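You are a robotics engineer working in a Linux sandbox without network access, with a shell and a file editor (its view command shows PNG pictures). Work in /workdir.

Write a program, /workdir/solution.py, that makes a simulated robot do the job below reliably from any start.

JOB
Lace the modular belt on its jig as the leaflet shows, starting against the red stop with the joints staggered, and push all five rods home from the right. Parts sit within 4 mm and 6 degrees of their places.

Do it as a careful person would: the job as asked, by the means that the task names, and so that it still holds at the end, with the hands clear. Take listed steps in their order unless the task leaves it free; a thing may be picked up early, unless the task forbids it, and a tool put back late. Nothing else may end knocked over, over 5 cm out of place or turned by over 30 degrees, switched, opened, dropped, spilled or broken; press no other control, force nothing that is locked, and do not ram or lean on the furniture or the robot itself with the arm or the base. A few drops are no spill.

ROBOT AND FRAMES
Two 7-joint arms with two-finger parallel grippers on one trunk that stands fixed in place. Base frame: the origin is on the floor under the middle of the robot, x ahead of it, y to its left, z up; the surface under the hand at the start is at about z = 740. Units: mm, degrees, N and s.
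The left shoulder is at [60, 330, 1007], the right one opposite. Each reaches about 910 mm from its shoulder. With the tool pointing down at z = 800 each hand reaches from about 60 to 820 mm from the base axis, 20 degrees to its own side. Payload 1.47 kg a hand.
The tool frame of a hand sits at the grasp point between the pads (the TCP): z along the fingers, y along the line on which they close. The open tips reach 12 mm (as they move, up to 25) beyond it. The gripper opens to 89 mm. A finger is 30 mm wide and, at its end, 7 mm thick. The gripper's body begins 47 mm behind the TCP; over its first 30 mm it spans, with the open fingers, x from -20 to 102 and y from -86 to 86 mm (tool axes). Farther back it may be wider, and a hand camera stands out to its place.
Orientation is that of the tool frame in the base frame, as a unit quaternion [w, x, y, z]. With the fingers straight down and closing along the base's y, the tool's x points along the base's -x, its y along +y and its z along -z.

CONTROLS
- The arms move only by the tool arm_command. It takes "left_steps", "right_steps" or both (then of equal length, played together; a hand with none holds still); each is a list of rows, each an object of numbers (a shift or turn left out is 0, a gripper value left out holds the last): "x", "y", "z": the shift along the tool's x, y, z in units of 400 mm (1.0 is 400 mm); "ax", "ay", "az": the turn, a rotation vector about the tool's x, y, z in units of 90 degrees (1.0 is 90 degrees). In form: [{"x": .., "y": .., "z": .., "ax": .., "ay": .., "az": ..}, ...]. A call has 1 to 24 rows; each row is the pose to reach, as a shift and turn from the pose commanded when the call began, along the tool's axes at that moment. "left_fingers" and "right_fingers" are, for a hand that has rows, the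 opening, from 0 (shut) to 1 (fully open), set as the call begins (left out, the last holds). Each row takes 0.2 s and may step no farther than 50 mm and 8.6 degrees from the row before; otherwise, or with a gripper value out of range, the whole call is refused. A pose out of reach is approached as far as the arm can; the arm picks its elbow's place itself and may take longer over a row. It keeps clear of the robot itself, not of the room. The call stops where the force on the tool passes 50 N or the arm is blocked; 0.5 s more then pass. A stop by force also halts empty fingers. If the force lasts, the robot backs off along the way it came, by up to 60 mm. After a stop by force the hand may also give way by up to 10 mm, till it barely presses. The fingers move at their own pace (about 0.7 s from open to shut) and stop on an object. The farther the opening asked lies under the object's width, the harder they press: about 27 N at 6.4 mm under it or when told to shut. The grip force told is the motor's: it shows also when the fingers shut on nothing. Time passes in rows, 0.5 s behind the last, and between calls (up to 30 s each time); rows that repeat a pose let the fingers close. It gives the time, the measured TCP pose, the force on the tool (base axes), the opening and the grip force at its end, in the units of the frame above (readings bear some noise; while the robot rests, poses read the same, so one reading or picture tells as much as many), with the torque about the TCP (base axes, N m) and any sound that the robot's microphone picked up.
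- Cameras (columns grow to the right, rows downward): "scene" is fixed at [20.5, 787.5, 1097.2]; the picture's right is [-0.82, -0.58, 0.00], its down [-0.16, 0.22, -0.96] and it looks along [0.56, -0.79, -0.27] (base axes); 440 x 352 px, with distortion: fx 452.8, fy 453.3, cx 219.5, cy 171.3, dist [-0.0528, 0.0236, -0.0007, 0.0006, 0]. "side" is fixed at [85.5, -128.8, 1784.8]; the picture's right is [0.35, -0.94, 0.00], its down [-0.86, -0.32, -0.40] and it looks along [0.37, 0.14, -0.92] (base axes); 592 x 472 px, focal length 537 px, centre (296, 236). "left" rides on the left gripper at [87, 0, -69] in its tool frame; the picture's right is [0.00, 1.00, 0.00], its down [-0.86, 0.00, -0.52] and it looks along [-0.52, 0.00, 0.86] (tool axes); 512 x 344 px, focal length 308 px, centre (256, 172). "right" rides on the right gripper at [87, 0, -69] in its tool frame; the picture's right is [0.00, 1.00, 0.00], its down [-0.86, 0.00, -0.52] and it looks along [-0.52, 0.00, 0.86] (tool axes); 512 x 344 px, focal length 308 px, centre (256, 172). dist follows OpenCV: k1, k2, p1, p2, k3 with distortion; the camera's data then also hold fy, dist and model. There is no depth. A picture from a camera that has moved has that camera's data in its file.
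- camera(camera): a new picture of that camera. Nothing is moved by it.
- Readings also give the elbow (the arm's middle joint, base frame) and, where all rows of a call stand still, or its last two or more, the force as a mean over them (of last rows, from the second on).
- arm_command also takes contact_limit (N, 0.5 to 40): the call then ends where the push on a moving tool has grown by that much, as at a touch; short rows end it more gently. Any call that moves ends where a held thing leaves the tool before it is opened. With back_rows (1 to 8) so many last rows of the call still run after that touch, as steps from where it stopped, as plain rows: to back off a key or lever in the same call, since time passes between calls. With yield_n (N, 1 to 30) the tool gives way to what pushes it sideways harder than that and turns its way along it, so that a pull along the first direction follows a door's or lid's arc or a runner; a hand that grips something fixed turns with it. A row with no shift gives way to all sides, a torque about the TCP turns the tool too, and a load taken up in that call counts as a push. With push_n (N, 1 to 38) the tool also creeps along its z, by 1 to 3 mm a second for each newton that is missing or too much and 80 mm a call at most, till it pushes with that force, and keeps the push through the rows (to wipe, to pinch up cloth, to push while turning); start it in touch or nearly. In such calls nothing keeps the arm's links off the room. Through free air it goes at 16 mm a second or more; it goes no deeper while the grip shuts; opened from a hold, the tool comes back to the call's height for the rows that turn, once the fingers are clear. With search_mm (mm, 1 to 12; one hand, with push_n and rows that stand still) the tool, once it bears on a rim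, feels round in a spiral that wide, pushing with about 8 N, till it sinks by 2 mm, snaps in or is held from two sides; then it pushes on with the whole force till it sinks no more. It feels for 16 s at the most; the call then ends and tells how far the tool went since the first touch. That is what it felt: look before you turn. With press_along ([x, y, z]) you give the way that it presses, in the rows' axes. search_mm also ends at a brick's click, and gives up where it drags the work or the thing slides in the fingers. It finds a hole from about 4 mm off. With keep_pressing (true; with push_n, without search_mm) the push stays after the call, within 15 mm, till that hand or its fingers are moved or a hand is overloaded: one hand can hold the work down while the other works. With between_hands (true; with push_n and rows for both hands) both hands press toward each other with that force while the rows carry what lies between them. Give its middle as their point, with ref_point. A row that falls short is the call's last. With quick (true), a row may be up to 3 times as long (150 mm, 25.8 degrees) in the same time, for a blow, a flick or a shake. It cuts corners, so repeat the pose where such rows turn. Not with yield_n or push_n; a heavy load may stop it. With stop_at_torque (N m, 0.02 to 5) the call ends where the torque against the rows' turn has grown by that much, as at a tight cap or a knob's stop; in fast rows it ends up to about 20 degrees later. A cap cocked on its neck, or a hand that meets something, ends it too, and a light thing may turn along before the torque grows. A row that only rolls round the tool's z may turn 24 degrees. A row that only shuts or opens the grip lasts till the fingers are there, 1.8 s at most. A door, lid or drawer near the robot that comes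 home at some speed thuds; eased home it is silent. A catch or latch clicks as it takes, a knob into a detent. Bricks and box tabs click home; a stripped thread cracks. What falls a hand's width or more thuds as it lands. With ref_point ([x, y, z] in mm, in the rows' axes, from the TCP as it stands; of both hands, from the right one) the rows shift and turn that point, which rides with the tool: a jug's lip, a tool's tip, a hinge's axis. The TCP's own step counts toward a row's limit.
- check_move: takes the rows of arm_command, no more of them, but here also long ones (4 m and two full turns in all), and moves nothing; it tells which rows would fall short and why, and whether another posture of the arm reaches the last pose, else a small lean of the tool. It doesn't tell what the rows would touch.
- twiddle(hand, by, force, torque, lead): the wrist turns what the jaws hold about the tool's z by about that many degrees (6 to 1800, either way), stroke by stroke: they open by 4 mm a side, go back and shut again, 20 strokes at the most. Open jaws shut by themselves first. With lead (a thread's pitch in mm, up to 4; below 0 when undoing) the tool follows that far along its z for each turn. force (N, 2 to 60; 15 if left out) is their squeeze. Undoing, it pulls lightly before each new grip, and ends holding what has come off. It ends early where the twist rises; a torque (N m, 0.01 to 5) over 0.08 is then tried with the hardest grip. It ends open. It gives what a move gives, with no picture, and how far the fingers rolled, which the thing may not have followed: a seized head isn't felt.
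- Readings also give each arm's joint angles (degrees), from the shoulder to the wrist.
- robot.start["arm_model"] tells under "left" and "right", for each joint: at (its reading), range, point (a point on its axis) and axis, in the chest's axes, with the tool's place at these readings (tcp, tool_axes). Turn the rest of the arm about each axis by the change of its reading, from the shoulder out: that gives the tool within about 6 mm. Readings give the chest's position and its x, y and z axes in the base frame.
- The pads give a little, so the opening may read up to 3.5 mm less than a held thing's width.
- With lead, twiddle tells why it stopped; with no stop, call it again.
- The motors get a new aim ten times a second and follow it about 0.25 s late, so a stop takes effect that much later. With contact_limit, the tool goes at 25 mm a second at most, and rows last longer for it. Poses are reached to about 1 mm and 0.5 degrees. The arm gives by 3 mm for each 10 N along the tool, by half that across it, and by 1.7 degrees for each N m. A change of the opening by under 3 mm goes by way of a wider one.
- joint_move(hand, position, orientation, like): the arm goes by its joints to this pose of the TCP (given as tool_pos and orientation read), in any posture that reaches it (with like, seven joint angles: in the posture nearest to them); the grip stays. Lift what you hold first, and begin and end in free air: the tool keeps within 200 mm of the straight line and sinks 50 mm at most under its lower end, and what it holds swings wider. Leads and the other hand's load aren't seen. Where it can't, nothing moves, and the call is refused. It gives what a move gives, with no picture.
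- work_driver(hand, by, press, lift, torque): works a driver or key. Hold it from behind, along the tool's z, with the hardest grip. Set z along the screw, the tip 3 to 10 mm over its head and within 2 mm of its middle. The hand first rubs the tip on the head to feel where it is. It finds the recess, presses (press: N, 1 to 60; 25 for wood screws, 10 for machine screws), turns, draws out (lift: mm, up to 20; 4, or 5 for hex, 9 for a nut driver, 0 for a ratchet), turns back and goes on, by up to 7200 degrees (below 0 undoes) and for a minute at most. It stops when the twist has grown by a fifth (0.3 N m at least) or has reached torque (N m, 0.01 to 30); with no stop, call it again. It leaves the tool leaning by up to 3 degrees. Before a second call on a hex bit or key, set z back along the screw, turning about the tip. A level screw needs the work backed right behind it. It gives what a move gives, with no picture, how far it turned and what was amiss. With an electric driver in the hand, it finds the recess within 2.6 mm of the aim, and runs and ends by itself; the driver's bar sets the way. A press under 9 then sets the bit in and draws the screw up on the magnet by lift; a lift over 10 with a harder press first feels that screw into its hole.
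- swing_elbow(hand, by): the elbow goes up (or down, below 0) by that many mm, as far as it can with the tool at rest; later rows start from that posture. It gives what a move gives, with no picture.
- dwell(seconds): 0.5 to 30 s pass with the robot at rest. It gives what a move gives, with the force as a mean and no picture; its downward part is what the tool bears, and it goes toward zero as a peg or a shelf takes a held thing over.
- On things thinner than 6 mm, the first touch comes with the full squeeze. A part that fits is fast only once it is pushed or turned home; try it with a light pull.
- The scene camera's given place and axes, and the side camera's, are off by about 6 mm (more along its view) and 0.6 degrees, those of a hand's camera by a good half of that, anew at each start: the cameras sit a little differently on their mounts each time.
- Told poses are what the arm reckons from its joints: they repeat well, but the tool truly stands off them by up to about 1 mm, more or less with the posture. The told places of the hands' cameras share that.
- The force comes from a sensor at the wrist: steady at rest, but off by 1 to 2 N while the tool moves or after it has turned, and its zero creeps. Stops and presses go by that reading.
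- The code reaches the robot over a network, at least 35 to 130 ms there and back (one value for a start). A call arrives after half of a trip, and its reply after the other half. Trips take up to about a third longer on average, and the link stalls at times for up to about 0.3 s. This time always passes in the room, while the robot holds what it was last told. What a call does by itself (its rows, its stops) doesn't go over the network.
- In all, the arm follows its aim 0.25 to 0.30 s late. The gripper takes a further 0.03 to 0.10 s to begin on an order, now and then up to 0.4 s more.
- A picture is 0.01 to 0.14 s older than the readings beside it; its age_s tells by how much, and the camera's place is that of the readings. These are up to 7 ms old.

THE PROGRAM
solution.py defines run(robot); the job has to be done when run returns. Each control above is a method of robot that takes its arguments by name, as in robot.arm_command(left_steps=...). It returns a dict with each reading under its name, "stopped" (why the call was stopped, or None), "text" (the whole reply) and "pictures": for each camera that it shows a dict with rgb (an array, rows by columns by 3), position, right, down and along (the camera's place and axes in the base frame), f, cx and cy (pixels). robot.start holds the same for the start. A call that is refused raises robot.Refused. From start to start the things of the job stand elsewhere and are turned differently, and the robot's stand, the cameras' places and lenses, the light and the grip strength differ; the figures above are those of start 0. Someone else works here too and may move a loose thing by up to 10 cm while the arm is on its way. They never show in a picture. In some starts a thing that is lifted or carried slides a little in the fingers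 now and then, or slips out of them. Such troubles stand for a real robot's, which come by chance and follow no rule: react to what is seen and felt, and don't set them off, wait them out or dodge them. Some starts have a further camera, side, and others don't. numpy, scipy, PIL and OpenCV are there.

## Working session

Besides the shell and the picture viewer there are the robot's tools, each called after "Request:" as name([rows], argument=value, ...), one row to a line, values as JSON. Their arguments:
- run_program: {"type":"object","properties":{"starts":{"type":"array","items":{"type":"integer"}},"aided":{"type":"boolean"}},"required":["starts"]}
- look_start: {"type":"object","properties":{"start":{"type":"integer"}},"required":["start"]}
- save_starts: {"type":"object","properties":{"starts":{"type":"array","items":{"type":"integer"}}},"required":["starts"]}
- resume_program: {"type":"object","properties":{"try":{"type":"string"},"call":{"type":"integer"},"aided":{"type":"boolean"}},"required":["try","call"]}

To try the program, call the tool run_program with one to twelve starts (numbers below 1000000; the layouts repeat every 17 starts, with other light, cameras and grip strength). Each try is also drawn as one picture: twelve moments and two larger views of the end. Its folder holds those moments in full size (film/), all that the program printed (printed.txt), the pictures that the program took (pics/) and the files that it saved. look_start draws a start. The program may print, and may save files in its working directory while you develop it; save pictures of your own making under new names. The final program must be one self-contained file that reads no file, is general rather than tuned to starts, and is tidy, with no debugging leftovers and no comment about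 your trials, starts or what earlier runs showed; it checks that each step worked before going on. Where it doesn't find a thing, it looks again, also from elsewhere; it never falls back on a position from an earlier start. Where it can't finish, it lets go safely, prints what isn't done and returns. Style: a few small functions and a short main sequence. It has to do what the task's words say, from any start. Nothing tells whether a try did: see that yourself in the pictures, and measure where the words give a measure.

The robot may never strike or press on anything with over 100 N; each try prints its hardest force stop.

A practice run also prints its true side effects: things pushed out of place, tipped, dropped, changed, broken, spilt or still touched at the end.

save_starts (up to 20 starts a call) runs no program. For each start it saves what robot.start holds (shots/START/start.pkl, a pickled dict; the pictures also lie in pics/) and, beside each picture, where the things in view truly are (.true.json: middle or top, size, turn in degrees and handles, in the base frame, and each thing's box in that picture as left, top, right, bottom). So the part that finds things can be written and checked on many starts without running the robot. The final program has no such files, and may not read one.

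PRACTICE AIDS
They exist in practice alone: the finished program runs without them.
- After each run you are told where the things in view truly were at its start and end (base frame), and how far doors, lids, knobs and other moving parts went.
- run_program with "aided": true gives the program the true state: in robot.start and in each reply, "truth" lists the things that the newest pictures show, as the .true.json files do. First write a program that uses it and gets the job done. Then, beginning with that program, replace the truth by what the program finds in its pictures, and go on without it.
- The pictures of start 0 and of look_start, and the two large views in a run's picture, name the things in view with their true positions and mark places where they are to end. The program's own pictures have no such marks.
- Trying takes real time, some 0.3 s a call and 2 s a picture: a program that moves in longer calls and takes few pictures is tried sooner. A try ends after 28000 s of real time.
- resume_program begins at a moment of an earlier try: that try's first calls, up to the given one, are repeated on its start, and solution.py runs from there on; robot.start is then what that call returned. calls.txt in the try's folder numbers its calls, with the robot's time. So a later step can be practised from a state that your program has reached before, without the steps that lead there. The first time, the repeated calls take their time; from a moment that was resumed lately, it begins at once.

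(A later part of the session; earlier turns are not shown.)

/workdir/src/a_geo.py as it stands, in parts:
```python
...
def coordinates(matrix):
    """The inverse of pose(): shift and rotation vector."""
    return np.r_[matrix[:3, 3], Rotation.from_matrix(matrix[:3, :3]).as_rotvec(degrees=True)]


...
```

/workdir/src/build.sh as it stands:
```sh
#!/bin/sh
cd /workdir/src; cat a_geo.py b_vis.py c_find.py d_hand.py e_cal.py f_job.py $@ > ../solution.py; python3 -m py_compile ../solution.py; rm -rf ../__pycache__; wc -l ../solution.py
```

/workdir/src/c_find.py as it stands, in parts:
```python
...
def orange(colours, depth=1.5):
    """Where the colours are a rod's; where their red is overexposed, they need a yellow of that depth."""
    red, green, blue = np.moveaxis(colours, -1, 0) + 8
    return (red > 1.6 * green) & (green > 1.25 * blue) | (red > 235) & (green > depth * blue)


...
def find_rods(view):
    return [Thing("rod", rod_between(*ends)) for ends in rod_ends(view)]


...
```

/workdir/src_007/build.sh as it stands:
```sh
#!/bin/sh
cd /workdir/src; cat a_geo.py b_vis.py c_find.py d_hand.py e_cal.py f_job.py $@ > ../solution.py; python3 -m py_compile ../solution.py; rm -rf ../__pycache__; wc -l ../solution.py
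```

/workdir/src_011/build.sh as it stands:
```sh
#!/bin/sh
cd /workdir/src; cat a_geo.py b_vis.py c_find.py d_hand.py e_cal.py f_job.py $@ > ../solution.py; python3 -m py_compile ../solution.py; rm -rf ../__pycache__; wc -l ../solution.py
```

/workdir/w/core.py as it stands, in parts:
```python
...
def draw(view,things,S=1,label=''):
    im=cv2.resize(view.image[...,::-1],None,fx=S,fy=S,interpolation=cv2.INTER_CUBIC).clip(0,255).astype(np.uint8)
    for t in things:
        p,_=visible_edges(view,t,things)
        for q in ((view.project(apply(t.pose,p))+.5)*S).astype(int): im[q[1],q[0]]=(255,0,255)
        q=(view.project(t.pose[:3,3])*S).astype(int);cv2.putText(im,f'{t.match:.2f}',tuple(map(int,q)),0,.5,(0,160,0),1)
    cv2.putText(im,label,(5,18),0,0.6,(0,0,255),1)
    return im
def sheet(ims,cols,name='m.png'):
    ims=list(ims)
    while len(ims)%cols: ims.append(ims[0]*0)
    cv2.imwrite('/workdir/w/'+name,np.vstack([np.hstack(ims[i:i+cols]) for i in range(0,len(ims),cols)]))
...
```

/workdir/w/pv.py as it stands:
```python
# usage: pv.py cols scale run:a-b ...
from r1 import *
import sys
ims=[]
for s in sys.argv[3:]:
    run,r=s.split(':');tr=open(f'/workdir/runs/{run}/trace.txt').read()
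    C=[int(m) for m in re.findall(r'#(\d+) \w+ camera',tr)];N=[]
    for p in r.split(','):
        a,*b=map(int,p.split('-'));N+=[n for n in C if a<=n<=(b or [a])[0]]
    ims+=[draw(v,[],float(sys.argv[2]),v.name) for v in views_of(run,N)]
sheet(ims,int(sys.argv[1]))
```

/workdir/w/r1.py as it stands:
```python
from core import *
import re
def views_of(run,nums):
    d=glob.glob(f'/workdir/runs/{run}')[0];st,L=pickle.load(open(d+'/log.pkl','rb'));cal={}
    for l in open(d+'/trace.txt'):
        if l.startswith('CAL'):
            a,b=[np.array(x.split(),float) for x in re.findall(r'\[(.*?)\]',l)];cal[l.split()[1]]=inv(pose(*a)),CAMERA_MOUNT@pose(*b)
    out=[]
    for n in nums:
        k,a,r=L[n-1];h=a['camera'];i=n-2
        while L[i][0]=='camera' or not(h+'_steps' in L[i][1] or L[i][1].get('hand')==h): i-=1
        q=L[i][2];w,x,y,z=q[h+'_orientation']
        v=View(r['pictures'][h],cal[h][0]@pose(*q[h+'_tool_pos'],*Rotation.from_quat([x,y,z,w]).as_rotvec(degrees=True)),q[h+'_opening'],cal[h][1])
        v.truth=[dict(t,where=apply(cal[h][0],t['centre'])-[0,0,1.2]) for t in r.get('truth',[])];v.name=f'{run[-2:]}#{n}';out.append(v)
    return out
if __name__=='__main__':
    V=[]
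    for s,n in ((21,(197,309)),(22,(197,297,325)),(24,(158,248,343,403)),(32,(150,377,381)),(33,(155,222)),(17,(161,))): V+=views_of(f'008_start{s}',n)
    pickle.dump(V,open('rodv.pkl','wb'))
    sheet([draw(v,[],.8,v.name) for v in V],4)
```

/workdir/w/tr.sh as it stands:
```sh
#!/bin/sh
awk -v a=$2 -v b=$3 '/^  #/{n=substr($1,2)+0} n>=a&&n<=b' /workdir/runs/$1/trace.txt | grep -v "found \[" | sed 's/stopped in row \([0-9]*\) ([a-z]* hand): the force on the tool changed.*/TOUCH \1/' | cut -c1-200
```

Request:
run_program(starts=[52,53,54,55,56,57,58,59], aided=true)

```text
start 52: the program ran to its end; ended at 1260 s after 656 calls; force stops 0; side effects: none; picture: runs/015_start52/film.png
truly, at the start (base frame, mm): long belt module middle [671.0, 294.0, 747.0], turned -90.0 degrees; short belt module middle [396.0, -406.0, 747.0], turned -89.0 degrees; short flight module middle [347.0, 335.0, 760.0], turned -91.0 degrees; long flight module middle [662.0, 154.0, 760.0], turned -117.0 degrees; long belt module middle [560.0, 102.0, 747.0], turned -80.0 degrees; short belt module middle [465.0, -154.0, 747.0], turned -83.0 degrees; short belt module middle [357.0, -176.0, 747.0], turned -87.0 degrees; long belt module middle [459.0, 326.0, 747.0], turned -92.0 degrees; long flight module middle [546.0, 277.0, 760.0], turned -77.0 degrees; short flight module middle [441.0, 228.0, 760.0], turned -92.0 degrees; short belt module middle [357.0, 113.0, 747.0], turned -118.0 degrees; long belt module middle [459.0, 107.0, 747.0], turned -85.0 degrees; hinge rod middle [466.0, -321.0, 757.0], turned 180.0 degrees; hinge rod middle [506.0, -321.0, 757.0], turned 180.0 degrees; hinge rod middle [546.0, -321.0, 757.0], turned 180.0 degrees;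 hinge rod middle [586.0, -321.0, 757.0], turned 180.0 degrees
truly, at the end (base frame, mm): long belt module middle [421.0, -43.0, 777.0], turned -90.0 degrees; short belt module middle [422.0, 29.0, 777.0], turned -90.0 degrees; short flight module middle [573.0, 29.0, 790.0], turned -90.0 degrees; long flight module middle [573.0, -43.0, 790.0], turned -90.0 degrees; long belt module middle [535.0, 5.0, 777.0], turned -90.0 degrees; short belt module middle [535.0, -67.0, 777.0], turned 90.0 degrees; short belt module middle [497.0, 29.0, 777.0], turned -90.0 degrees; long belt module middle [498.0, -43.0, 777.0], turned -90.0 degrees; long flight module middle [460.0, 5.0, 790.0], turned -90.0 degrees; short flight module middle [460.0, -67.0, 790.0], turned -90.0 degrees; short belt module middle [610.0, -67.0, 777.0], turned -90.0 degrees; long belt module middle [610.0, 5.0, 777.0], turned -90.0 degrees; hinge rod middle [479.0, -23.0, 777.0], turned 180.0 degrees; hinge rod middle [516.0, -23.0, 777.0], turned 0.0 degrees; hinge rod middle [554.0, -23.0, 777.0], turned -180.0 degrees; hinge rod middle [592.0, -23.0, 777.0], turned -180.0 degrees

start 53: the program ran to its end; ended at 714 s after 406 calls; force stops 0; side effects: none; picture: runs/015_start53/film.png
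truly, at the start (base frame, mm): long belt module middle [644.0, 322.0, 747.0], turned -100.0 degrees; short belt module middle [401.0, -397.0, 747.0], turned -69.0 degrees; short flight module middle [375.0, 319.0, 760.0], turned -91.0 degrees; long flight module middle [658.0, 171.0, 760.0], turned -81.0 degrees; long belt module middle [556.0, 139.0, 747.0], turned -96.0 degrees; short belt module middle [352.0, -292.0, 747.0], turned -96.0 degrees; short belt module middle [489.0, -167.0, 747.0], turned -65.0 degrees; long belt module middle [460.0, 273.0, 747.0], turned -96.0 degrees; long flight module middle [563.0, 336.0, 760.0], turned -93.0 degrees; short flight module middle [363.0, 244.0, 760.0], turned -89.0 degrees; short belt module middle [378.0, 131.0, 747.0], turned -95.0 degrees; long belt module middle [462.0, 109.0, 747.0], turned -88.0 degrees; hinge rod middle [466.0, -321.0, 757.0], turned 180.0 degrees; hinge rod middle [506.0, -321.0, 757.0], turned 180.0 degrees; hinge rod middle [546.0, -321.0, 757.0], turned 180.0 degrees; hinge rod middle [586.0, -321.0, 757.0], turned 180.0 degrees
truly, at the end (base frame, mm): long belt module middle [644.0, 322.0, 747.0], turned -100.0 degrees; short belt module middle [401.0, -397.0, 747.0], turned -69.0 degrees; short flight module middle [375.0, 319.0, 760.0], turned -91.0 degrees; long flight module middle [573.0, -44.0, 790.0], turned -90.0 degrees; long belt module middle [610.0, 5.0, 777.0], turned -90.0 degrees; short belt module middle [352.0, -292.0, 747.0], turned -96.0 degrees; short belt module middle [534.0, -67.0, 777.0], turned -93.0 degrees; long belt module middle [535.0, 5.0, 777.0], turned -90.0 degrees; long flight module middle [563.0, 336.0, 760.0], turned -93.0 degrees;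 short flight module middle [573.0, 29.0, 790.0], turned -90.0 degrees; short belt module middle [610.0, -67.0, 777.0], turned -90.0 degrees; long belt module middle [463.0, 42.0, 747.0], turned -89.0 degrees; hinge rod middle [466.0, -321.0, 757.0], turned 180.0 degrees; hinge rod middle [506.0, -321.0, 757.0], turned 180.0 degrees; hinge rod middle [523.0, -291.0, 759.0], turned 143.0 degrees; hinge rod middle [591.0, -25.0, 777.0], turned 180.0 degrees
Not done: no rod is to be seen; 6 of 12 modules are laid, 1 of 5 rods are home.

start 54: the program ran to its end; ended at 1097 s after 613 calls; force stops 0; side effects: none; picture: runs/015_start54/film.png
truly, at the start (base frame, mm): long belt module middle [638.0, 256.0, 747.0], turned -67.0 degrees; short belt module middle [385.0, -353.0, 747.0], turned -95.0 degrees; short flight module middle [369.0, 316.0, 760.0], turned -69.0 degrees; long flight module middle [668.0, 134.0, 760.0], turned -88.0 degrees; long belt module middle [540.0, 117.0, 747.0], turned -88.0 degrees; short belt module middle [469.0, -172.0, 747.0], turned -85.0 degrees; short belt module middle [392.0, -191.0, 747.0], turned -79.0 degrees; long belt module middle [466.0, 320.0, 747.0], turned -93.0 degrees; long flight module middle [543.0, 275.0, 760.0], turned -98.0 degrees; short flight module middle [369.0, 243.0, 760.0], turned -87.0 degrees; short belt module middle [368.0, 119.0, 747.0], turned -68.0 degrees; long belt module middle [458.0, 185.0, 747.0], turned -84.0 degrees; hinge rod middle [466.0, -321.0, 757.0], turned 180.0 degrees; hinge rod middle [506.0, -321.0, 757.0], turned 180.0 degrees; hinge rod middle [546.0, -321.0, 757.0], turned 180.0 degrees; hinge rod middle [586.0, -321.0, 757.0], turned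 180.0 degrees
truly, at the end (base frame, mm): long belt module middle [497.0, -43.0, 777.0], turned -90.0 degrees; short belt module middle [421.0, 29.0, 777.0], turned -90.0 degrees; short flight module middle [459.0, -67.0, 790.0], turned -90.0 degrees; long flight module middle [573.0, -43.0, 790.0], turned -90.0 degrees; long belt module middle [610.0, 5.0, 777.0], turned 90.0 degrees; short belt module middle [497.0, 29.0, 777.0], turned 90.0 degrees; short belt module middle [610.0, -67.0, 777.0], turned -90.0 degrees; long belt module middle [421.0, -43.0, 777.0], turned -90.0 degrees; long flight module middle [459.0, 5.0, 790.0], turned -90.0 degrees; short flight module middle [573.0, 29.0, 790.0], turned -90.0 degrees; short belt module middle [535.0, -67.0, 777.0], turned -90.0 degrees; long belt module middle [535.0, 5.0, 777.0], turned -90.0 degrees; hinge rod middle [478.0, -23.0, 777.0], turned -180.0 degrees; hinge rod middle [516.0, -23.0, 777.0], turned -180.0 degrees; hinge rod middle [592.0, -23.0, 777.0], turned -180.0 degrees; hinge rod middle [554.0, -23.0, 777.0], turned 0.0 degrees

start 55: the program ran to its end; ended at 1021 s after 462 calls; force stops 0; side effects: none; picture: runs/015_start55/film.png
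truly, at the start (base frame, mm): long belt module middle [654.0, 319.0, 747.0], turned -63.0 degrees; short belt module middle [388.0, -341.0, 747.0], turned -68.0 degrees; short flight module middle [359.0, 336.0, 760.0], turned -119.0 degrees; long flight module middle [638.0, 161.0, 760.0], turned -113.0 degrees; long belt module middle [550.0, 167.0, 747.0], turned -86.0 degrees; short belt module middle [364.0, -260.0, 747.0], turned -86.0 degrees; short belt module middle [470.0, -132.0, 747.0], turned -116.0 degrees; long belt module middle [463.0, 321.0, 747.0], turned -95.0 degrees; long flight module middle [549.0, 319.0, 760.0], turned -107.0 degrees; short flight module middle [356.0, 212.0, 760.0], turned -86.0 degrees; short belt module middle [356.0, 143.0, 747.0], turned -91.0 degrees; long belt module middle [459.0, 181.0, 747.0], turned -100.0 degrees; hinge rod middle [466.0, -321.0, 757.0], turned 180.0 degrees; hinge rod middle [506.0, -321.0, 757.0], turned 180.0 degrees; hinge rod middle [546.0, -321.0, 757.0], turned 180.0 degrees; hinge rod middle [586.0, -321.0, 757.0], turned 180.0 degrees
truly, at the end (base frame, mm): long belt module middle [654.0, 319.0, 747.0], turned -63.0 degrees; short belt module middle [388.0, -341.0, 747.0], turned -68.0 degrees; short flight module middle [359.0, 336.0, 760.0], turned -119.0 degrees; long flight module middle [572.0, -43.0, 790.0], turned -90.0 degrees; long belt module middle [610.0, 5.0, 777.0], turned -90.0 degrees; short belt module middle [364.0, -260.0, 747.0], turned -86.0 degrees; short belt module middle [432.0, -21.0, 777.0], turned -13.0 degrees; long belt module middle [463.0, 321.0, 747.0], turned -95.0 degrees; long flight module middle [549.0, 319.0, 760.0], turned -107.0 degrees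; short flight module middle [572.0, 29.0, 790.0], turned -90.0 degrees; short belt module middle [610.0, -67.0, 777.0], turned -90.0 degrees; long belt module middle [418.0, -59.0, 784.0], turned -5.0 degrees; hinge rod middle [466.0, -321.0, 757.0], turned 180.0 degrees; hinge rod middle [506.0, -321.0, 757.0], turned 180.0 degrees; hinge rod middle [546.0, -321.0, 757.0], turned 180.0 degrees; hinge rod middle [566.0, -242.0, 753.0], turned -179.0 degrees
Not done: the long belt could not be brought to its place; 4 of 12 modules are laid, 1 of 5 rods are home.

start 56: the program ran to its end; ended at 1266 s after 688 calls; force stops 0; side effects: none; picture: runs/015_start56/film.png
truly, at the start (base frame, mm): long belt module middle [725.0, 277.0, 747.0], turned -88.0 degrees; short belt module middle [363.0, -352.0, 747.0], turned -90.0 degrees; short flight module middle [351.0, 325.0, 760.0], turned -103.0 degrees; long flight module middle [692.0, 77.0, 760.0], turned -90.0 degrees; long belt module middle [576.0, 157.0, 747.0], turned -67.0 degrees; short belt module middle [380.0, -261.0, 747.0], turned -95.0 degrees; short belt module middle [436.0, -148.0, 747.0], turned -79.0 degrees; long belt module middle [455.0, 289.0, 747.0], turned -88.0 degrees; long flight module middle [552.0, 297.0, 760.0], turned -77.0 degrees; short flight module middle [352.0, 226.0, 760.0], turned -99.0 degrees; short belt module middle [356.0, 125.0, 747.0], turned -92.0 degrees; long belt module middle [455.0, 134.0, 747.0], turned -99.0 degrees; hinge rod middle [466.0, -321.0, 757.0], turned 180.0 degrees; hinge rod middle [506.0, -321.0, 757.0], turned 180.0 degrees; hinge rod middle [546.0, -321.0, 757.0], turned 180.0 degrees; hinge rod middle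 [586.0, -321.0, 757.0], turned 180.0 degrees
truly, at the end (base frame, mm): long belt module middle [423.0, -43.0, 777.0], turned -89.0 degrees; short belt module middle [422.0, 29.0, 777.0], turned -90.0 degrees; short flight module middle [461.0, -67.0, 790.0], turned -90.0 degrees; long flight module middle [460.0, 5.0, 790.0], turned -90.0 degrees; long belt module middle [610.0, 5.0, 777.0], turned -90.0 degrees; short belt module middle [498.0, 29.0, 777.0], turned -90.0 degrees; short belt module middle [535.0, -67.0, 777.0], turned -90.0 degrees; long belt module middle [498.0, -43.0, 777.0], turned -90.0 degrees; long flight module middle [573.0, -43.0, 790.0], turned -90.0 degrees; short flight module middle [573.0, 29.0, 790.0], turned -90.0 degrees; short belt module middle [610.0, -67.0, 777.0], turned -90.0 degrees; long belt module middle [535.0, 5.0, 777.0], turned -90.0 degrees; hinge rod middle [517.0, -23.0, 777.0], turned 180.0 degrees; hinge rod middle [479.0, -23.0, 777.0], turned 0.0 degrees; hinge rod middle [554.0, -23.0, 777.0], turned 180.0 degrees; hinge rod middle [592.0, -23.0, 777.0], turned 180.0 degrees

start 57: the program ran to its end; ended at 988 s after 554 calls; force stops 0; side effects: none; picture: runs/015_start57/film.png
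truly, at the start (base frame, mm): long belt module middle [640.0, 332.0, 747.0], turned -108.0 degrees; short belt module middle [387.0, -371.0, 747.0], turned -83.0 degrees; short flight module middle [356.0, 308.0, 760.0], turned -109.0 degrees; long flight module middle [640.0, 172.0, 760.0], turned -86.0 degrees; long belt module middle [548.0, 119.0, 747.0], turned -84.0 degrees; short belt module middle [481.0, -144.0, 747.0], turned -57.0 degrees; short belt module middle [357.0, -211.0, 747.0], turned -93.0 degrees; long belt module middle [464.0, 278.0, 747.0], turned -88.0 degrees; long flight module middle [547.0, 289.0, 760.0], turned -101.0 degrees; short flight module middle [361.0, 224.0, 760.0], turned -86.0 degrees; short belt module middle [366.0, 139.0, 747.0], turned -82.0 degrees; long belt module middle [468.0, 137.0, 747.0], turned -83.0 degrees; hinge rod middle [466.0, -321.0, 757.0], turned 180.0 degrees; hinge rod middle [506.0, -321.0, 757.0], turned 180.0 degrees; hinge rod middle [546.0, -321.0, 757.0], turned 180.0 degrees; hinge rod middle [586.0, -321.0, 757.0], turned 180.0 degrees
truly, at the end (base frame, mm): long belt module middle [640.0, 332.0, 747.0], turned -108.0 degrees; short belt module middle [387.0, -371.0, 747.0], turned -83.0 degrees; short flight module middle [573.0, 29.0, 790.0], turned -90.0 degrees; long flight module middle [573.0, -43.0, 790.0], turned -90.0 degrees; long belt module middle [610.0, 5.0, 777.0], turned 90.0 degrees; short belt module middle [610.0, -67.0, 777.0], turned -90.0 degrees; short belt module middle [535.0, -67.0, 777.0], turned -90.0 degrees; long belt module middle [497.0, -43.0, 777.0], turned -90.0 degrees; long flight module middle [547.0, 289.0, 760.0], turned -101.0 degrees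; short flight module middle [419.0, 167.0, 764.0], turned 113.0 degrees; short belt module middle [497.0, 29.0, 777.0], turned 90.0 degrees; long belt module middle [535.0, 5.0, 777.0], turned -90.0 degrees; hinge rod middle [554.0, -23.0, 777.0], turned -180.0 degrees; hinge rod middle [574.0, -215.0, 752.0], turned -166.0 degrees; hinge rod middle [591.0, -23.0, 777.0], turned -180.0 degrees; hinge rod middle [586.0, -321.0, 757.0], turned 180.0 degrees
Not done: the rod could not be brought to its place; 8 of 12 modules are laid, 2 of 5 rods are home.

start 58: the program ran to its end; ended at 1135 s after 624 calls; force stops 0; side effects: none; picture: runs/015_start58/film.png
truly, at the start (base frame, mm): long belt module middle [666.0, 247.0, 747.0], turned -99.0 degrees; short belt module middle [393.0, -385.0, 747.0], turned -100.0 degrees; short flight module middle [455.0, 224.0, 760.0], turned -85.0 degrees; long flight module middle [648.0, 117.0, 760.0], turned -52.0 degrees; long belt module middle [544.0, 161.0, 747.0], turned -91.0 degrees; short belt module middle [370.0, -284.0, 747.0], turned -81.0 degrees; short belt module middle [491.0, -191.0, 747.0], turned -115.0 degrees; long belt module middle [461.0, 322.0, 747.0], turned -81.0 degrees; long flight module middle [547.0, 284.0, 760.0], turned -85.0 degrees; short flight module middle [360.0, 240.0, 760.0], turned -108.0 degrees; short belt module middle [370.0, 130.0, 747.0], turned -76.0 degrees; long belt module middle [458.0, 110.0, 747.0], turned -103.0 degrees; hinge rod middle [466.0, -321.0, 757.0], turned 180.0 degrees; hinge rod middle [506.0, -321.0, 757.0], turned 180.0 degrees; hinge rod middle [546.0, -321.0, 757.0], turned 180.0 degrees; hinge rod middle [586.0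, -321.0, 757.0], turned 180.0 degrees
truly, at the end (base frame, mm): long belt module middle [422.0, -43.0, 777.0], turned -90.0 degrees; short belt module middle [497.0, 29.0, 777.0], turned -90.0 degrees; short flight module middle [573.0, 29.0, 790.0], turned -90.0 degrees; long flight module middle [573.0, -43.0, 790.0], turned -90.0 degrees; long belt module middle [535.0, 5.0, 777.0], turned -90.0 degrees; short belt module middle [535.0, -67.0, 777.0], turned -90.0 degrees; short belt module middle [421.0, 29.0, 777.0], turned -90.0 degrees; long belt module middle [498.0, -43.0, 777.0], turned -90.0 degrees; long flight module middle [459.0, 5.0, 790.0], turned -90.0 degrees; short flight module middle [460.0, -67.0, 790.0], turned -90.0 degrees; short belt module middle [610.0, -67.0, 777.0], turned -90.0 degrees; long belt module middle [610.0, 5.0, 777.0], turned 90.0 degrees; hinge rod middle [478.0, -23.0, 777.0], turned -180.0 degrees; hinge rod middle [516.0, -23.0, 777.0], turned 0.0 degrees; hinge rod middle [554.0, -23.0, 777.0], turned -180.0 degrees

start 59: the program ran to its end; ended at 1005 s after 572 calls; force stops 0; side effects: none; picture: runs/015_start59/film.png
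truly, at the start (base frame, mm): long belt module middle [630.0, 325.0, 747.0], turned -109.0 degrees; short belt module middle [411.0, -414.0, 747.0], turned -78.0 degrees; short flight module middle [357.0, 328.0, 760.0], turned -63.0 degrees; long flight module middle [619.0, 168.0, 760.0], turned -90.0 degrees; long belt module middle [546.0, 117.0, 747.0], turned -83.0 degrees; short belt module middle [390.0, -305.0, 747.0], turned -88.0 degrees; short belt module middle [395.0, -220.0, 747.0], turned -113.0 degrees; long belt module middle [470.0, 287.0, 747.0], turned -89.0 degrees; long flight module middle [541.0, 283.0, 760.0], turned -93.0 degrees; short flight module middle [352.0, 224.0, 760.0], turned -94.0 degrees; short belt module middle [369.0, 118.0, 747.0], turned -103.0 degrees; long belt module middle [456.0, 148.0, 747.0], turned -86.0 degrees; hinge rod middle [466.0, -321.0, 757.0], turned 180.0 degrees; hinge rod middle [506.0, -321.0, 757.0], turned 180.0 degrees; hinge rod middle [546.0, -321.0, 757.0], turned 180.0 degrees; hinge rod middle [586.0, -321.0, 757.0], turned 180.0 degrees
truly, at the end (base frame, mm): long belt module middle [421.0, -43.0, 777.0], turned -90.0 degrees; short belt module middle [422.0, 29.0, 777.0], turned -90.0 degrees; short flight module middle [459.0, -67.0, 790.0], turned -90.0 degrees; long flight module middle [573.0, -43.0, 790.0], turned -90.0 degrees; long belt module middle [610.0, 5.0, 777.0], turned -90.0 degrees; short belt module middle [497.0, 29.0, 777.0], turned -90.0 degrees; short belt module middle [535.0, -67.0, 777.0], turned -90.0 degrees; long belt module middle [497.0, -43.0, 777.0], turned -90.0 degrees; long flight module middle [459.0, 5.0, 790.0], turned -90.0 degrees; short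 flight module middle [573.0, 29.0, 790.0], turned -90.0 degrees; short belt module middle [610.0, -67.0, 777.0], turned -90.0 degrees; long belt module middle [535.0, 5.0, 777.0], turned -90.0 degrees; hinge rod middle [478.0, -23.0, 777.0], turned 180.0 degrees; hinge rod middle [516.0, -23.0, 777.0], turned -180.0 degrees; hinge rod middle [554.0, -23.0, 777.0], turned -180.0 degrees; hinge rod middle [591.0, -23.0, 777.0], turned 0.0 degrees
```

```bash
cd /workdir/w; ../src/build.sh; python3 seq.py 015 | grep -vE "^  [a-z]+: A[0-9]+#[0-9]+ seek[12]#[0-9]+ (L[^ ]* )?nocarry (nothrea )?A1#[0-9t]+ ok" | sed 's/nocarry nothrea/x/g' | cut -c1-330
```

```text
1253 ../solution.py
== 015_start52 
  lb: A2#16 A2#24 seek1#37 L[-170,141,-21]t0 nocarry A1#39 ok
  sf: A1#90 seek1#103 L[-94,127,-6]t107 nocarry A7#120 ok
  lb: A1#203 A1#207 ok
  sb: A1#234 L[-174,-96,74]t36 A2#245 TIP A1#261 ok
  sf: A6#464t129 seek1#478 L[-217,4,20]t121 nocarry TIP A1#480t121 TIP A2#496t129 TIP A1#512 ok
== 015_start53 Not done: no rod is to be seen; 6 of 12 modules are laid, 1 of 5 rods are home.
  lb: A2#20 L[-81,59,73]t23 A2#31 seek1#46 L[-88,70,20]t13 nocarry TIP A1#48t13 ok
  lb: A1#201 L[-173,61,74]t26 A3#214 seek1#227 L[-170,222,-22]t0 nocarry A1#229 ok
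  sb: A1#255 L[-147,-94,73]t34 A2#266 TIP A1#283 ok
  r: A1#311 seek9#340 L[-114,-272,-10]t85 x
== 015_start54 
  lb: A2#17 L[-98,66,74]t30 A2#28 TIP A1#43 ok
  sb: A1#69 L[-169,-101,73]t41 A2#80 ok
  lf: A1#130 !slip seek1#141 L[-43,141,-10]t0 nocarry A1#143 ok
  r: A1#269 seek1#282 L[-73,-245,-12]t90 x A1#284 nopick A1#291 nopick A1#298 nopick A1#305 LAY A2#319 ok
  sb: A3#344 TIP A1#360 ok
== 015_start55 Not done: the long belt could not be brought to its place; 4 of 12 modules are laid, 1 of 5 rods are home.
  lb: A2#20 L[-87,69,74]t32 A2#32 TIP A1#47 ok
  sb: A1#73 L[-167,-89,74]t29 A2#84 TIP A1#100 nopick A2#107 ok
  r: A1#213 seek8#240 L[-72,-222,-16]t82 x A1#242 ok
  lb: A1#261 notake_ A1#277 nopick A1#284 nopick A1#291 TIP A1#306t23 TIP A1#322t23 TIP A1#338t24 TIP A1#354t23 !slip seek1#366 L[-212,-44,15]t22 nocarry TIP A1#368t22 TIP A1#384t22 TIP A1#400t22 TIP A1#416t22 TIP A1#432t22 TIP A1#448t22 TIP
== 015_start56 
  lb: A2#22 L[-62,122,74]t28 A2#33 ok
  lb: A1#177 L[-183,73,74]t37 A2#188 TIP A1#203 ok
  sb: A1#228 L[-201,-95,73]t34 A2#239 !slip seek1#253 L[-195,-149,-23]t0 nocarry TIP A1#255 ok
  sb: A1#311 !slip seek1#322 L[-197,29,8]t0 nocarry A1#325 ok
  r: A1#378 seek9#407 L[-114,-263,-12]t96 x A1#409 ok
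  r: A1#513 nopick A1#520 nopick A1#527 seek1#539 L[-117,-266,-14]t96 x A1#541 LAY A2#555 ok
  lb: A1#598 !slip seek2#611 L[-257,139,-22]t0 nocarry A1#613 ok
  r: A1#639 seek2#654 x A1#656 nopick A1#663 nopick A1#670 ok
== 015_start57 Not done: the rod could not be brought to its place; 8 of 12 modules are laid, 2 of 5 rods are home.
  lb: A2#17 L[-89,62,74]t26 A2#28 TIP A1#43 ok
  sf: A2#96 seek1#109 L[-218,189,-5]t93 nocarry A2#113 ok
  lb: A1#219 A1#225 ok
  sb: A1#309 nopick A1#316 nopick A1#323 TIP A1#329 nopick A1#336 nopick A1#343 TIP A1#359 ok
  lb: A2#385 !slip seek1#395 L[-167,300,-22]t0 nocarry A1#397 !slip seek1#408 L[-182,229,-22]t0 nocarry A1#410 !slip seek1#420 L[-172,229,-22]t0 nocarry A1#422 ok
  r: A2#449 seek1#462 x A1#464 nopick A1#471 nopick A1#478 nopick A1#485 nopick A1#492 nopick A1#499 nopick A1#506 nopick A1#513 nopick A1#520 nopick A1#527 nopick A1#534 nopick A1#541 nopick A1#548 nopick
== 015_start58 
  lb: A2#18 L[-178,77,73]t41 A2#29 TIP A1#46 ok
  lb: A1#196 L[-92,64,73]t27 A2#208 TIP A2#218 ok
  sb: A1#243 L[-146,-86,73]t25 A2#254 seek1#266 L[-260,-263,-22]t0 nocarry A1#268 ok
  sb: A3#523 TIP A1#540 ok
== 015_start59 
  lb: A2#17 L[-93,68,74]t32 A2#28 TIP A1#43 ok
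  lb: A1#189 L[-182,59,74]t23 A2#210 TIP A1#230 ok
  r: A1#535 seek3#552 x A1#554 ok
```

```bash
cd /workdir/w; ./tr.sh 015_start55 261 284 | grep -v "rods\|camera"; echo; ./tr.sh 015_start57 309 329| grep -v "rods\|camera"; echo; ./tr.sh 015_start57 385 418| grep  "take\|carry\|PICK"; python3 pv.py 4 .7 015_start55:261-281,306 015_start57:309-313,385-392,464-468 015_start53:324-329
```

```text
APPROACH left long belt [-179.12  201.6   -30.15    0.      0.    -10.15] m0.99
  #262 pick 499.7 l [458.1, 181.2, 877.2] F [0.2, 0.1, 0.0] o 61.9
  #263 pick 503.9 l [458.6, 181.6, 796.1] F [-0.1, 0.0, 0.0] o 61.9
    fit_module True long belt [-179.09  201.57  -29.99    0.      0.    -10.06] m0.99
  #265 take 506.7 l [459.1, 181.4, 764.2] F [0.3, -0.2, 0.0] o 61.9
  #266 take 508.5 l [458.8, 181.6, 764.2] F [0.1, 0.0, 0.0] o 52.1
PICK True long belt [-179.09  201.57  -29.99    0.      0.    -10.06] m0.99
  #267 carry 509.9 l [459.7, 182.0, 774.3] F [0.1, 0.3, -0.3] o 52.1
  #268 carry 511.1 l [460.1, 182.6, 814.5] F [0.1, 0.0, -0.5] o 52.1
  #269 carry 513.2 l [483.4, 1.4, 811.6] F [-0.3, 0.2, -0.7] o 52.1
CARRY True long belt [-154.09   21.36   17.41   -0.01   -0.      0.08] m0.99
    track jig [0.15 0.13 0.06 0.   0.   0.  ] m0.92 True
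SEE_IN_HAND None long belt [-153.84   21.36   17.67    0.06    0.05   -0.04] m0.93
  #271 set_down 514.8 l [483.6, 1.2, 807.3] F [0.1, -0.2, 0.0] o 52.1 TOUCH 4
  #272 set_down 516.0 l [483.7, 1.2, 807.3] F [0.1, -0.1, -0.1] o 60.1
  #273 set_down 517.0 l [484.0, 1.1, 844.9] F [-0.1, 0.0, 0.3] o 60.1
SET_DOWN True long belt [-154.3   21.5    0.     0.     0.     0. ] m0.93
  #274 take_by_knuckle 520.4 l [454.0, -4.2, 815.8] F [-0.6, -0.3, 0.1] o 16.8
    track jig [-0.17  0.17  0.14  0.    0.    0.  ] m0.69 True
    track long belt [-154.3   21.5    0.     0.     0.     0. ] m0.19 False
TAKE_BY_KNUCKLE False long belt [-154.3   21.5    0.     0.     0.     0. ] m0.19
  #276 approach 524.1 l [482.9, 1.5, 876.8] F [0.0, -0.1, 0.1] o 88.4
APPROACH left long belt [-145.92   19.08    0.06    0.      0.      9.74] m0.98
  #278 pick 526.9 l [491.8, -0.5, 877.1] F [-0.3, -0.1, 0.0] o 61.5
  #279 pick 529.9 l [491.5, -0.4, 826.4] F [0.1, -0.1, -0.2] o 61.5
    fit_module True long belt [-145.69   19.15    0.06    0.      0.      9.89] m0.93
  #281 take 532.4 l [492.1, -1.0, 804.6] F [-0.2, 0.1, 0.6] o 61.5 TOUCH 8
  #282 take 533.6 l [491.8, -0.5, 826.5] F [0.2, 0.2, 0.0] o 61.5
PICK False long belt [-145.69   19.15    0.06    0.      0.      9.89] m0.93
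  #283 approach 535.2 l [492.0, -0.4, 876.6] F [0.2, 0.1, -0.1] o 88.4
APPROACH left long belt [-145.61   19.17    0.17    0.      0.      9.86] m0.98

APPROACH left short belt [-271.19  158.99  -30.32    0.      0.      7.96] m0.98
  #310 pick 560.5 l [365.5, 138.8, 876.9] F [0.1, -0.1, 0.0] o 61.6
  #311 pick 564.7 l [365.6, 139.3, 799.7] F [0.1, 0.0, 0.1] o 61.6 TOUCH 18
    fit_module True short belt [-271.13  158.98  -30.32    0.      0.      8.02] m0.98
  #313 take 565.9 l [366.7, 138.6, 799.3] F [-0.2, 0.1, -0.1] o 61.6 TOUCH 3
  #314 take 567.1 l [365.0, 139.7, 799.5] F [-0.1, 0.1, 0.1] o 61.6
PICK False short belt [-271.13  158.98  -30.32    0.      0.      8.02] m0.98
  #315 approach 568.9 l [365.9, 139.1, 877.4] F [-0.1, 0.1, -0.2] o 88.5
APPROACH left short belt [-271.33  159.    -30.33    0.      0.      8.01] m0.99
  #317 pick 571.5 l [365.8, 139.1, 877.2] F [-0.2, 0.0, -0.1] o 61.6
  #318 pick 575.7 l [366.2, 139.0, 796.0] F [-0.1, 0.0, 0.5] o 61.6
    fit_module True short belt [-271.18  159.09  -30.43    0.      0.      8.03] m0.99
  #320 take 576.9 l [366.4, 138.9, 796.0] F [-0.4, 0.0, 0.8] o 61.6 TOUCH 2
  #321 take 578.1 l [366.0, 139.2, 796.1] F [0.1, -0.1, 0.3] o 61.6
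PICK False short belt [-271.18  159.09  -30.43    0.      0.      8.03] m0.99
  #322 approach 579.9 l [366.8, 138.8, 876.9] F [0.0, -0.1, -0.1] o 88.5
APPROACH left short belt [-270.91  158.76  -30.25    0.      0.      8.01] m0.99
  #324 tip_onto_plate 582.9 l [318.8, 122.5, 876.7] F [0.1, -0.1, -0.1] o 88.5
    fit_module True short belt [-271.06  159.25  -31.17    0.      0.      7.98] m0.94
  #326 tip_onto_plate 586.6 l [398.1, 125.1, 876.7] F [-0.1, -0.1, -0.1] o 17.2
  #327 tip_onto_plate 590.8 l [398.5, 124.6, 799.9] F [-0.3, -0.1, 1.6] o 17.2 TOUCH 18
TIP_ONTO_PLATE None short belt [-271.06  159.25  -31.17   -0.     -0.   -172.02] m0.94
  #328 approach 594.6 l [367.3, 138.9, 877.2] F [0.2, 0.1, -0.3] o 88.9
APPROACH left short belt [-270.97  158.77  -30.41    0.      0.      8.09] m0.99

  #389 take 711.2 l [463.8, 278.3, 764.4] F [-0.1, 0.0, -0.1] o 61.6
  #390 take 712.9 l [463.8, 278.4, 764.5] F [0.0, -0.1, -0.1] o 51.9
PICK True long belt [-173.52  297.74  -30.16    0.      0.      2.08] m0.97
  #391 carry 714.3 l [463.7, 278.3, 774.5] F [0.0, 0.1, -0.5] o 51.9
  #392 carry 716.2 l [463.7, 277.8, 814.4] F [0.0, 0.2, -0.1] o 0.0 stopped in row 3 (left hand): the held thing left the tool; the commanded pose is now the measured one
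  #393 carry 717.2 l [463.7, 277.9, 814.5] F [-0.1, 0.1, -0.1] o 0.0
  #401 take 732.3 l [470.1, 280.2, 763.7] F [0.1, -0.1, 0.0] o 61.6
  #402 take 733.5 l [470.4, 280.0, 763.9] F [0.2, 0.1, -0.1] o 51.9
PICK True long belt [-166.96  299.91  -30.17    0.      0.     10.41] m0.98
  #403 carry 734.7 l [470.3, 279.9, 774.3] F [0.0, -0.1, -0.3] o 51.9
  #404 carry 736.1 l [469.9, 279.8, 814.5] F [0.0, 0.0, -0.5] o 51.9
  #405 carry 738.0 l [444.1, 91.3, 814.2] F [-0.9, -1.2, 0.3] o 0.0 stopped in row 7 (left hand): the held thing left the tool; the commanded pose is now the measured one
  #406 carry 739.0 l [445.6, 95.2, 813.4] F [0.0, 0.1, 0.1] o 0.0
  #414 take 764.3 l [455.9, 208.7, 764.0] F [0.1, 0.0, 0.0] o 62.0
  #415 take 766.0 l [455.9, 208.8, 764.1] F [0.0, 0.1, 0.0] o 51.9
PICK True long belt [-181.96  228.39  -30.15    0.      0.      6.88] m0.91
  #416 carry 767.4 l [455.6, 208.9, 774.6] F [0.0, -0.1, -0.6] o 51.9
  #417 carry 769.5 l [455.2, 209.4, 814.9] F [0.0, -0.1, -0.2] o 0.0 stopped in row 4 (left hand): the held thing left the tool; the commanded pose is now the measured one
  #418 carry 770.5 l [455.1, 209.4, 814.9] F [0.0, 0.0, -0.2] o 0.0
```

View /workdir/w/m.png

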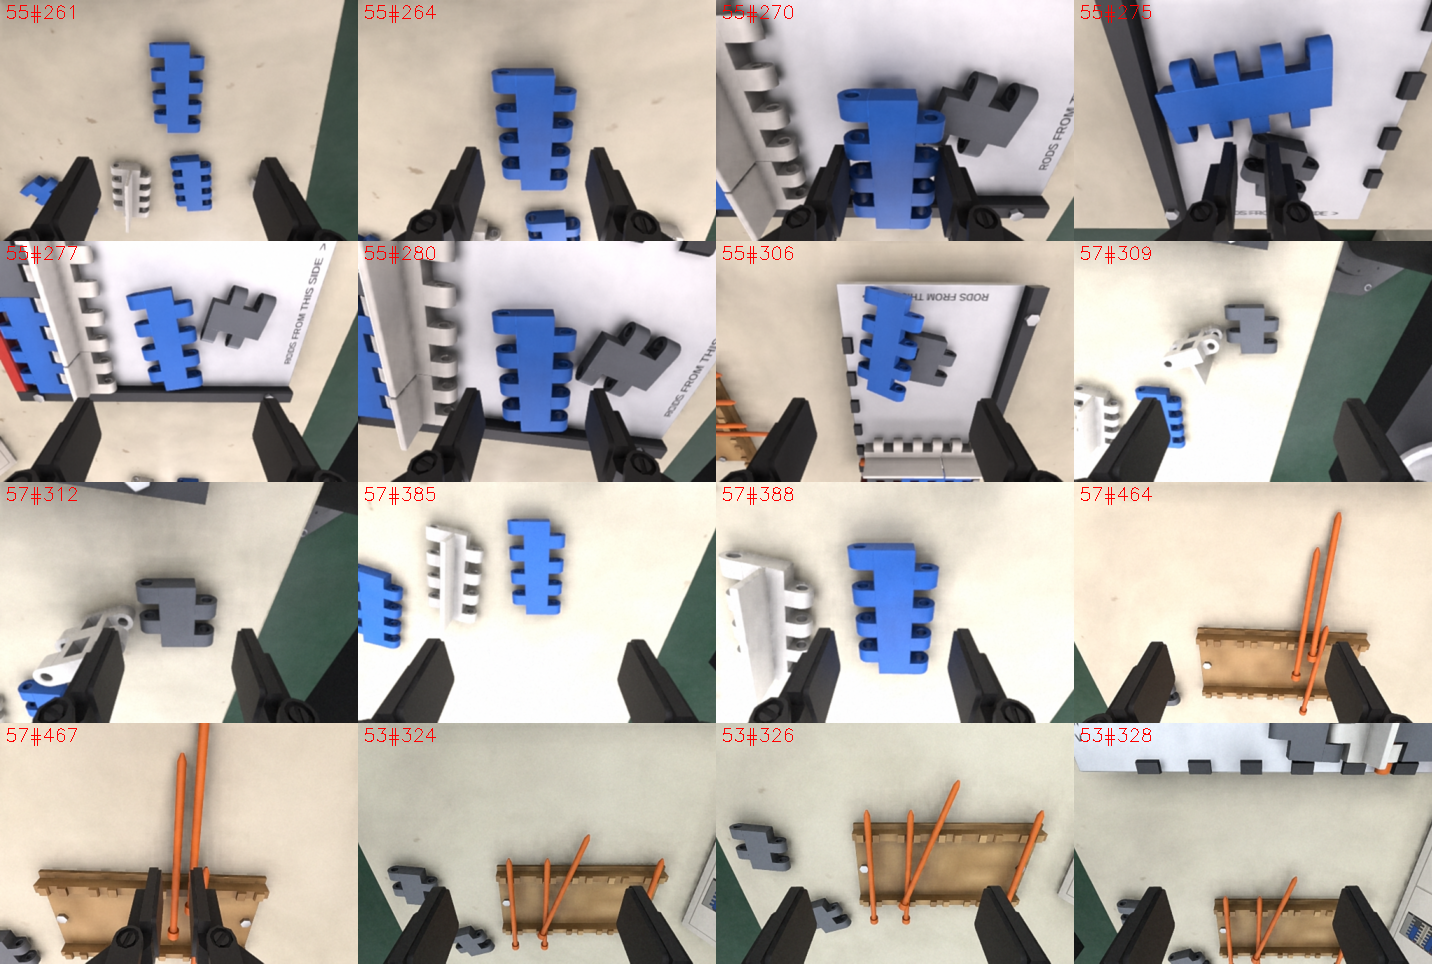

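```bash
cd /workdir/w; ./tr.sh 015_start53 322 400 | grep -A1 "camera" | grep -v "^--\|approach [0-9]\|seek_fallen [0-9]\|park" | cut -c1-220 | head -50; awk '/^  #/{n=substr($1,2)+0} n>=99&&n<=107' ../runs/015_start55/trace.txt | cut -c1-200;  awk '/^  #/{n=substr($1,2)+0} n>=108&&n<=113' ../runs/015_start57/trace.txt | cut -c1-240; python3 - <<'E'
from r1 import *
ims=[]
for v in views_of('015_start53',[324,326])+views_of('015_start57',[464]):
    bright = v.image[..., 0] > 0.6 * np.percentile(v.image[..., 0], 80)
    m=orange(v.image,1.6)&bright
    print([coordinates(r.pose).round() for r in find_rods(v)])
    im=draw(v,find_rods(v),1,v.name);im[m]=im[m]//2+np.array([0,120,0],np.uint8);ims.append(im)
sheet(ims,3)
E
```

```text
  #324 seek_fallen camera right
    rods ['rod [-132.1  -336.33  -13.      0.      0.    -16.03] m0.00', 'rod [-131.61 -370.19  -13.      0.      0.     -0.05] m0.00', 'rod [-171.64 -370.26  -13.      0.      0.     -0.08] m0.00']
  #326 seek_fallen camera right
    rods ['rod [-132.95 -336.64  -13.      0.      0.    -16.26] m0.00', 'rod [-131.94 -369.57  -13.      0.      0.     -0.11] m0.00', 'rod [-171.82 -369.65  -13.      0.      0.     -0.04] m0.00']
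  #328 seek_fallen camera right
  #330 seek_fallen camera right
    rods ['rod [-135.2  -334.55  -13.      0.      0.    -18.03] m0.00', 'rod [-132.02 -369.1   -13.      0.      0.      0.03] m0.00', 'rod [ -13.3  -369.55  -13.      0.      0.     -0.08] m0.00']
  #332 seek_fallen camera right
  #334 seek_fallen camera right
  #336 seek_fallen camera right
    rods ['rod [-171.96 -369.82  -13.      0.      0.     -0.07] m0.00']
  #338 seek_fallen camera right
    rods ['rod [-131.33 -338.14  -13.      0.      0.    -15.13] m0.00', 'rod [-131.69 -369.53  -13.      0.      0.     -0.  ] m0.00', 'rod [-171.85 -369.62  -13.      0.      0.     -0.05] m0.00']
  #340 seek_fallen camera right
    rods ['rod [-135.21 -335.98  -13.      0.      0.    -17.77] m0.00', 'rod [-131.75 -369.61  -13.      0.      0.      0.  ] m0.00', 'rod [-171.73 -369.11  -13.      0.      0.     -0.02] m0.00', '
  #342 approach camera right
    rods ['rod [-132.42 -336.4   -13.      0.      0.    -16.21] m0.00', 'rod [-131.57 -369.19  -13.      0.      0.      0.02] m0.00', 'rod [ -12.42 -369.09  -13.      0.      0.      0.09] m0.00', '
  #344 approach camera right
    rods ['rod [-132.82 -336.5   -13.      0.      0.    -16.25] m0.00', 'rod [-131.78 -369.45  -13.      0.      0.      0.02] m0.00', 'rod [ -12.84 -368.86  -13.      0.      0.      0.07] m0.00', '
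  #346 approach camera right
    rods ['rod [-132.3  -336.42  -13.      0.      0.    -16.15] m0.00', 'rod [-131.65 -369.6   -13.      0.      0.     -0.06] m0.00', 'rod [-171.6  -369.2   -13.      0.      0.     -0.05] m0.00']
  #348 approach camera right
    rods ['rod [-132.62 -336.7   -13.      0.      0.    -16.26] m0.00', 'rod [-131.65 -369.65  -13.      0.      0.     -0.  ] m0.00', 'rod [ -12.62 -369.52  -13.      0.      0.      0.05] m0.00', '
  #350 approach camera right
    rods ['rod [-132.65 -336.69  -13.      0.      0.    -16.27] m0.00', 'rod [-131.61 -369.65  -13.      0.      0.      0.01] m0.00', 'rod [ -12.64 -369.06  -13.      0.      0.      0.05] m0.00', '
  #352 approach camera right
    rods ['rod [-132.68 -336.68  -13.      0.      0.    -16.29] m0.00', 'rod [-131.62 -369.65  -13.      0.      0.      0.  ] m0.00', 'rod [ -12.64 -369.52  -13.      0.      0.      0.05] m0.00', '
  #354 approach camera right
    rods ['rod [-132.73 -336.55  -13.      0.      0.    -16.27] m0.00', 'rod [-131.78 -369.3   -13.      0.      0.     -0.03] m0.00', 'rod [-171.81 -369.4   -13.      0.      0.     -0.07] m0.00']
  #356 approach camera right
    rods ['rod [-132.45 -336.5   -13.      0.      0.    -16.11] m0.00', 'rod [-131.85 -369.65  -13.      0.      0.     -0.06] m0.00', 'rod [-171.78 -369.25  -13.      0.      0.     -0.05] m0.00']
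  #358 approach camera right
    rods ['rod [-132.71 -336.46  -13.      0.      0.    -16.28] m0.00', 'rod [-131.74 -369.32  -13.      0.      0.     -0.03] m0.00', 'rod [ -12.73 -369.33  -13.      0.      0.      0.02] m0.00', '
  #360 approach camera right
    rods ['rod [-132.68 -336.57  -13.      0.      0.    -16.25] m0.00', 'rod [-131.76 -369.42  -13.      0.      0.     -0.03] m0.00', 'rod [ -12.7  -369.43  -13.      0.      0.      0.04] m0.00', '
  #362 approach camera right
    rods ['rod [-132.74 -336.59  -13.      0.      0.    -16.26] m0.00', 'rod [-131.7  -369.55  -13.      0.      0.      0.02] m0.00', 'rod [ -12.68 -369.42  -13.      0.      0.      0.07] m0.00', '
  #364 approach camera right
    rods ['rod [-132.72 -336.6   -13.      0.      0.    -16.26] m0.00', 'rod [-131.71 -369.55  -13.      0.      0.      0.01] m0.00', 'rod [ -12.72 -368.96  -13.      0.      0.      0.05] m0.00', '
  #366 approach camera right
    rods ['rod [-132.73 -336.59  -13.      0.      0.    -16.26] m0.00', 'rod [-131.71 -369.55  -13.      0.      0.      0.01] m0.00', 'rod [ -12.71 -368.96  -13.      0.      0.      0.05] m0.00', '
  #368 approach camera right
    rods ['rod [-132.6  -336.64  -13.      0.      0.    -16.12] m0.00', 'rod [-132.1  -369.48  -13.      0.      0.     -0.12] m0.00', 'rod [ -12.84 -369.01  -13.      0.      0.     -0.01] m0.00', '
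  #370 approach camera right
    rods ['rod [-132.6  -336.61  -13.      0.      0.    -16.15] m0.00', 'rod [-132.09 -369.48  -13.      0.      0.     -0.12] m0.00', 'rod [ -12.88 -369.45  -13.      0.      0.     -0.03] m0.00', '
  #372 approach camera right
    rods ['rod [-132.65 -336.59  -13.      0.      0.    -16.17] m0.00', 'rod [-132.05 -369.48  -13.      0.      0.     -0.08] m0.00', 'rod [ -12.89 -369.45  -13.      0.      0.     -0.02] m0.00', '
  #374 approach camera right
    rods ['rod [-132.84 -336.58  -13.      0.      0.    -16.33] m0.00', 'rod [-131.85 -369.41  -13.      0.      0.     -0.06] m0.00', 'rod [ -12.8  -369.15  -13.      0.      0.     -0.  ] m0.00', '
  #376 approach camera right
  #99 approach 212.5 l [518.4, -55.4, 877.1] F [0.9, -0.8, 0.2] o 88.8
  #100 approach camera left
    found []
    found ['short belt [-121.  -34.   -0.] 0.99']
APPROACH left short belt [-120.93  -33.71   -0.26    0.      0.    -89.12] m0.99
  #101 pick 215.0 l [520.5, -53.7, 877.2] F [0.9, -0.6, 0.2] o 61.9
  #102 pick 218.0 l [520.6, -53.8, 825.8] F [0.2, -0.3, 0.3] o 61.9
  #103 pick camera left
    fit_module False short belt [-120.8   -33.72   -0.61    0.      0.    -89.11] m0.51
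PICK False short belt [-120.8   -33.72   -0.61    0.      0.    -89.11] m0.51
  #104 approach 219.8 l [516.8, -54.1, 877.2] F [0.3, -0.1, -0.1] o 88.8
  #105 approach camera left
    found []
    found []
    tumbled []
  #106 approach 232.7 l [354.6, 142.1, 876.3] F [-0.4, 0.2, -0.1] o 88.8
  #107 approach camera left
    found ['long belt [-179.  202.  -30.] 0.91', 'short belt [-282.  163.  -30.] 0.97', 'short flight [-281.  232.  -30.] 0.86']
APPROACH left short belt [-282.15  162.59  -30.24    0.      0.     -0.45] m0.97
  #108 seek_fallen 218.2 l [463.0, 98.7, 877.5] F [0.1, 0.0, -0.1] o 88.9
  #109 seek_fallen camera left
    found ['long belt [-170.  158.  -30.] 0.93', 'short belt [-272.  159.  -30.] 0.97']
    tumbled ['short flight [-211.4   169.18   -2.98   20.06 -120.48 -118.2 ] m0.83']
SEEK_FALLEN None short flight [-211.4   169.18   -2.98   20.06 -120.48 -118.2 ] m0.84
LANDED short flight module [-218.  189.   -5.] yaw 143.0 tilt 93
CARRY False short flight [-211.4   169.18   -2.98   20.06 -120.48 -118.2 ] m0.84
SET_DOWN False short flight [-211.4   169.18   -2.98   20.06 -120.48 -118.2 ] m0.84
  #110 approach 231.4 l [420.4, 167.7, 877.2] F [0.0, 0.1, -0.1] o 88.9
  #111 approach camera left
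    found ['short belt [-272.  158.  -30.] 0.92']
    tumbled []
  #112 approach 244.4 l [355.6, 308.3, 876.2] F [0.1, 0.1, -0.2] o 88.9
  #113 approach camera left
    found ['long belt [-173.  297.  -30.] 0.93', 'short flight [-281.  328.  -30.] 0.91']
APPROACH left short flight [-281.49  327.87  -30.13    0.      0.    -19.11] m0.91
[array([-132., -337.,  -13.,    0.,    0.,  -16.]), array([-131., -370.,  -13.,    0.,    0.,   -0.]), array([-172., -371.,  -13.,    0.,    0.,   -0.])]
[array([-133., -337.,  -13.,    0.,    0.,  -16.]), array([-132., -370.,  -13.,    0.,    0.,   -0.]), array([-172., -370.,  -13.,    0.,    0.,   -0.])]
[array([ -72., -289.,  -13.,    0.,    0.,    2.])]
```

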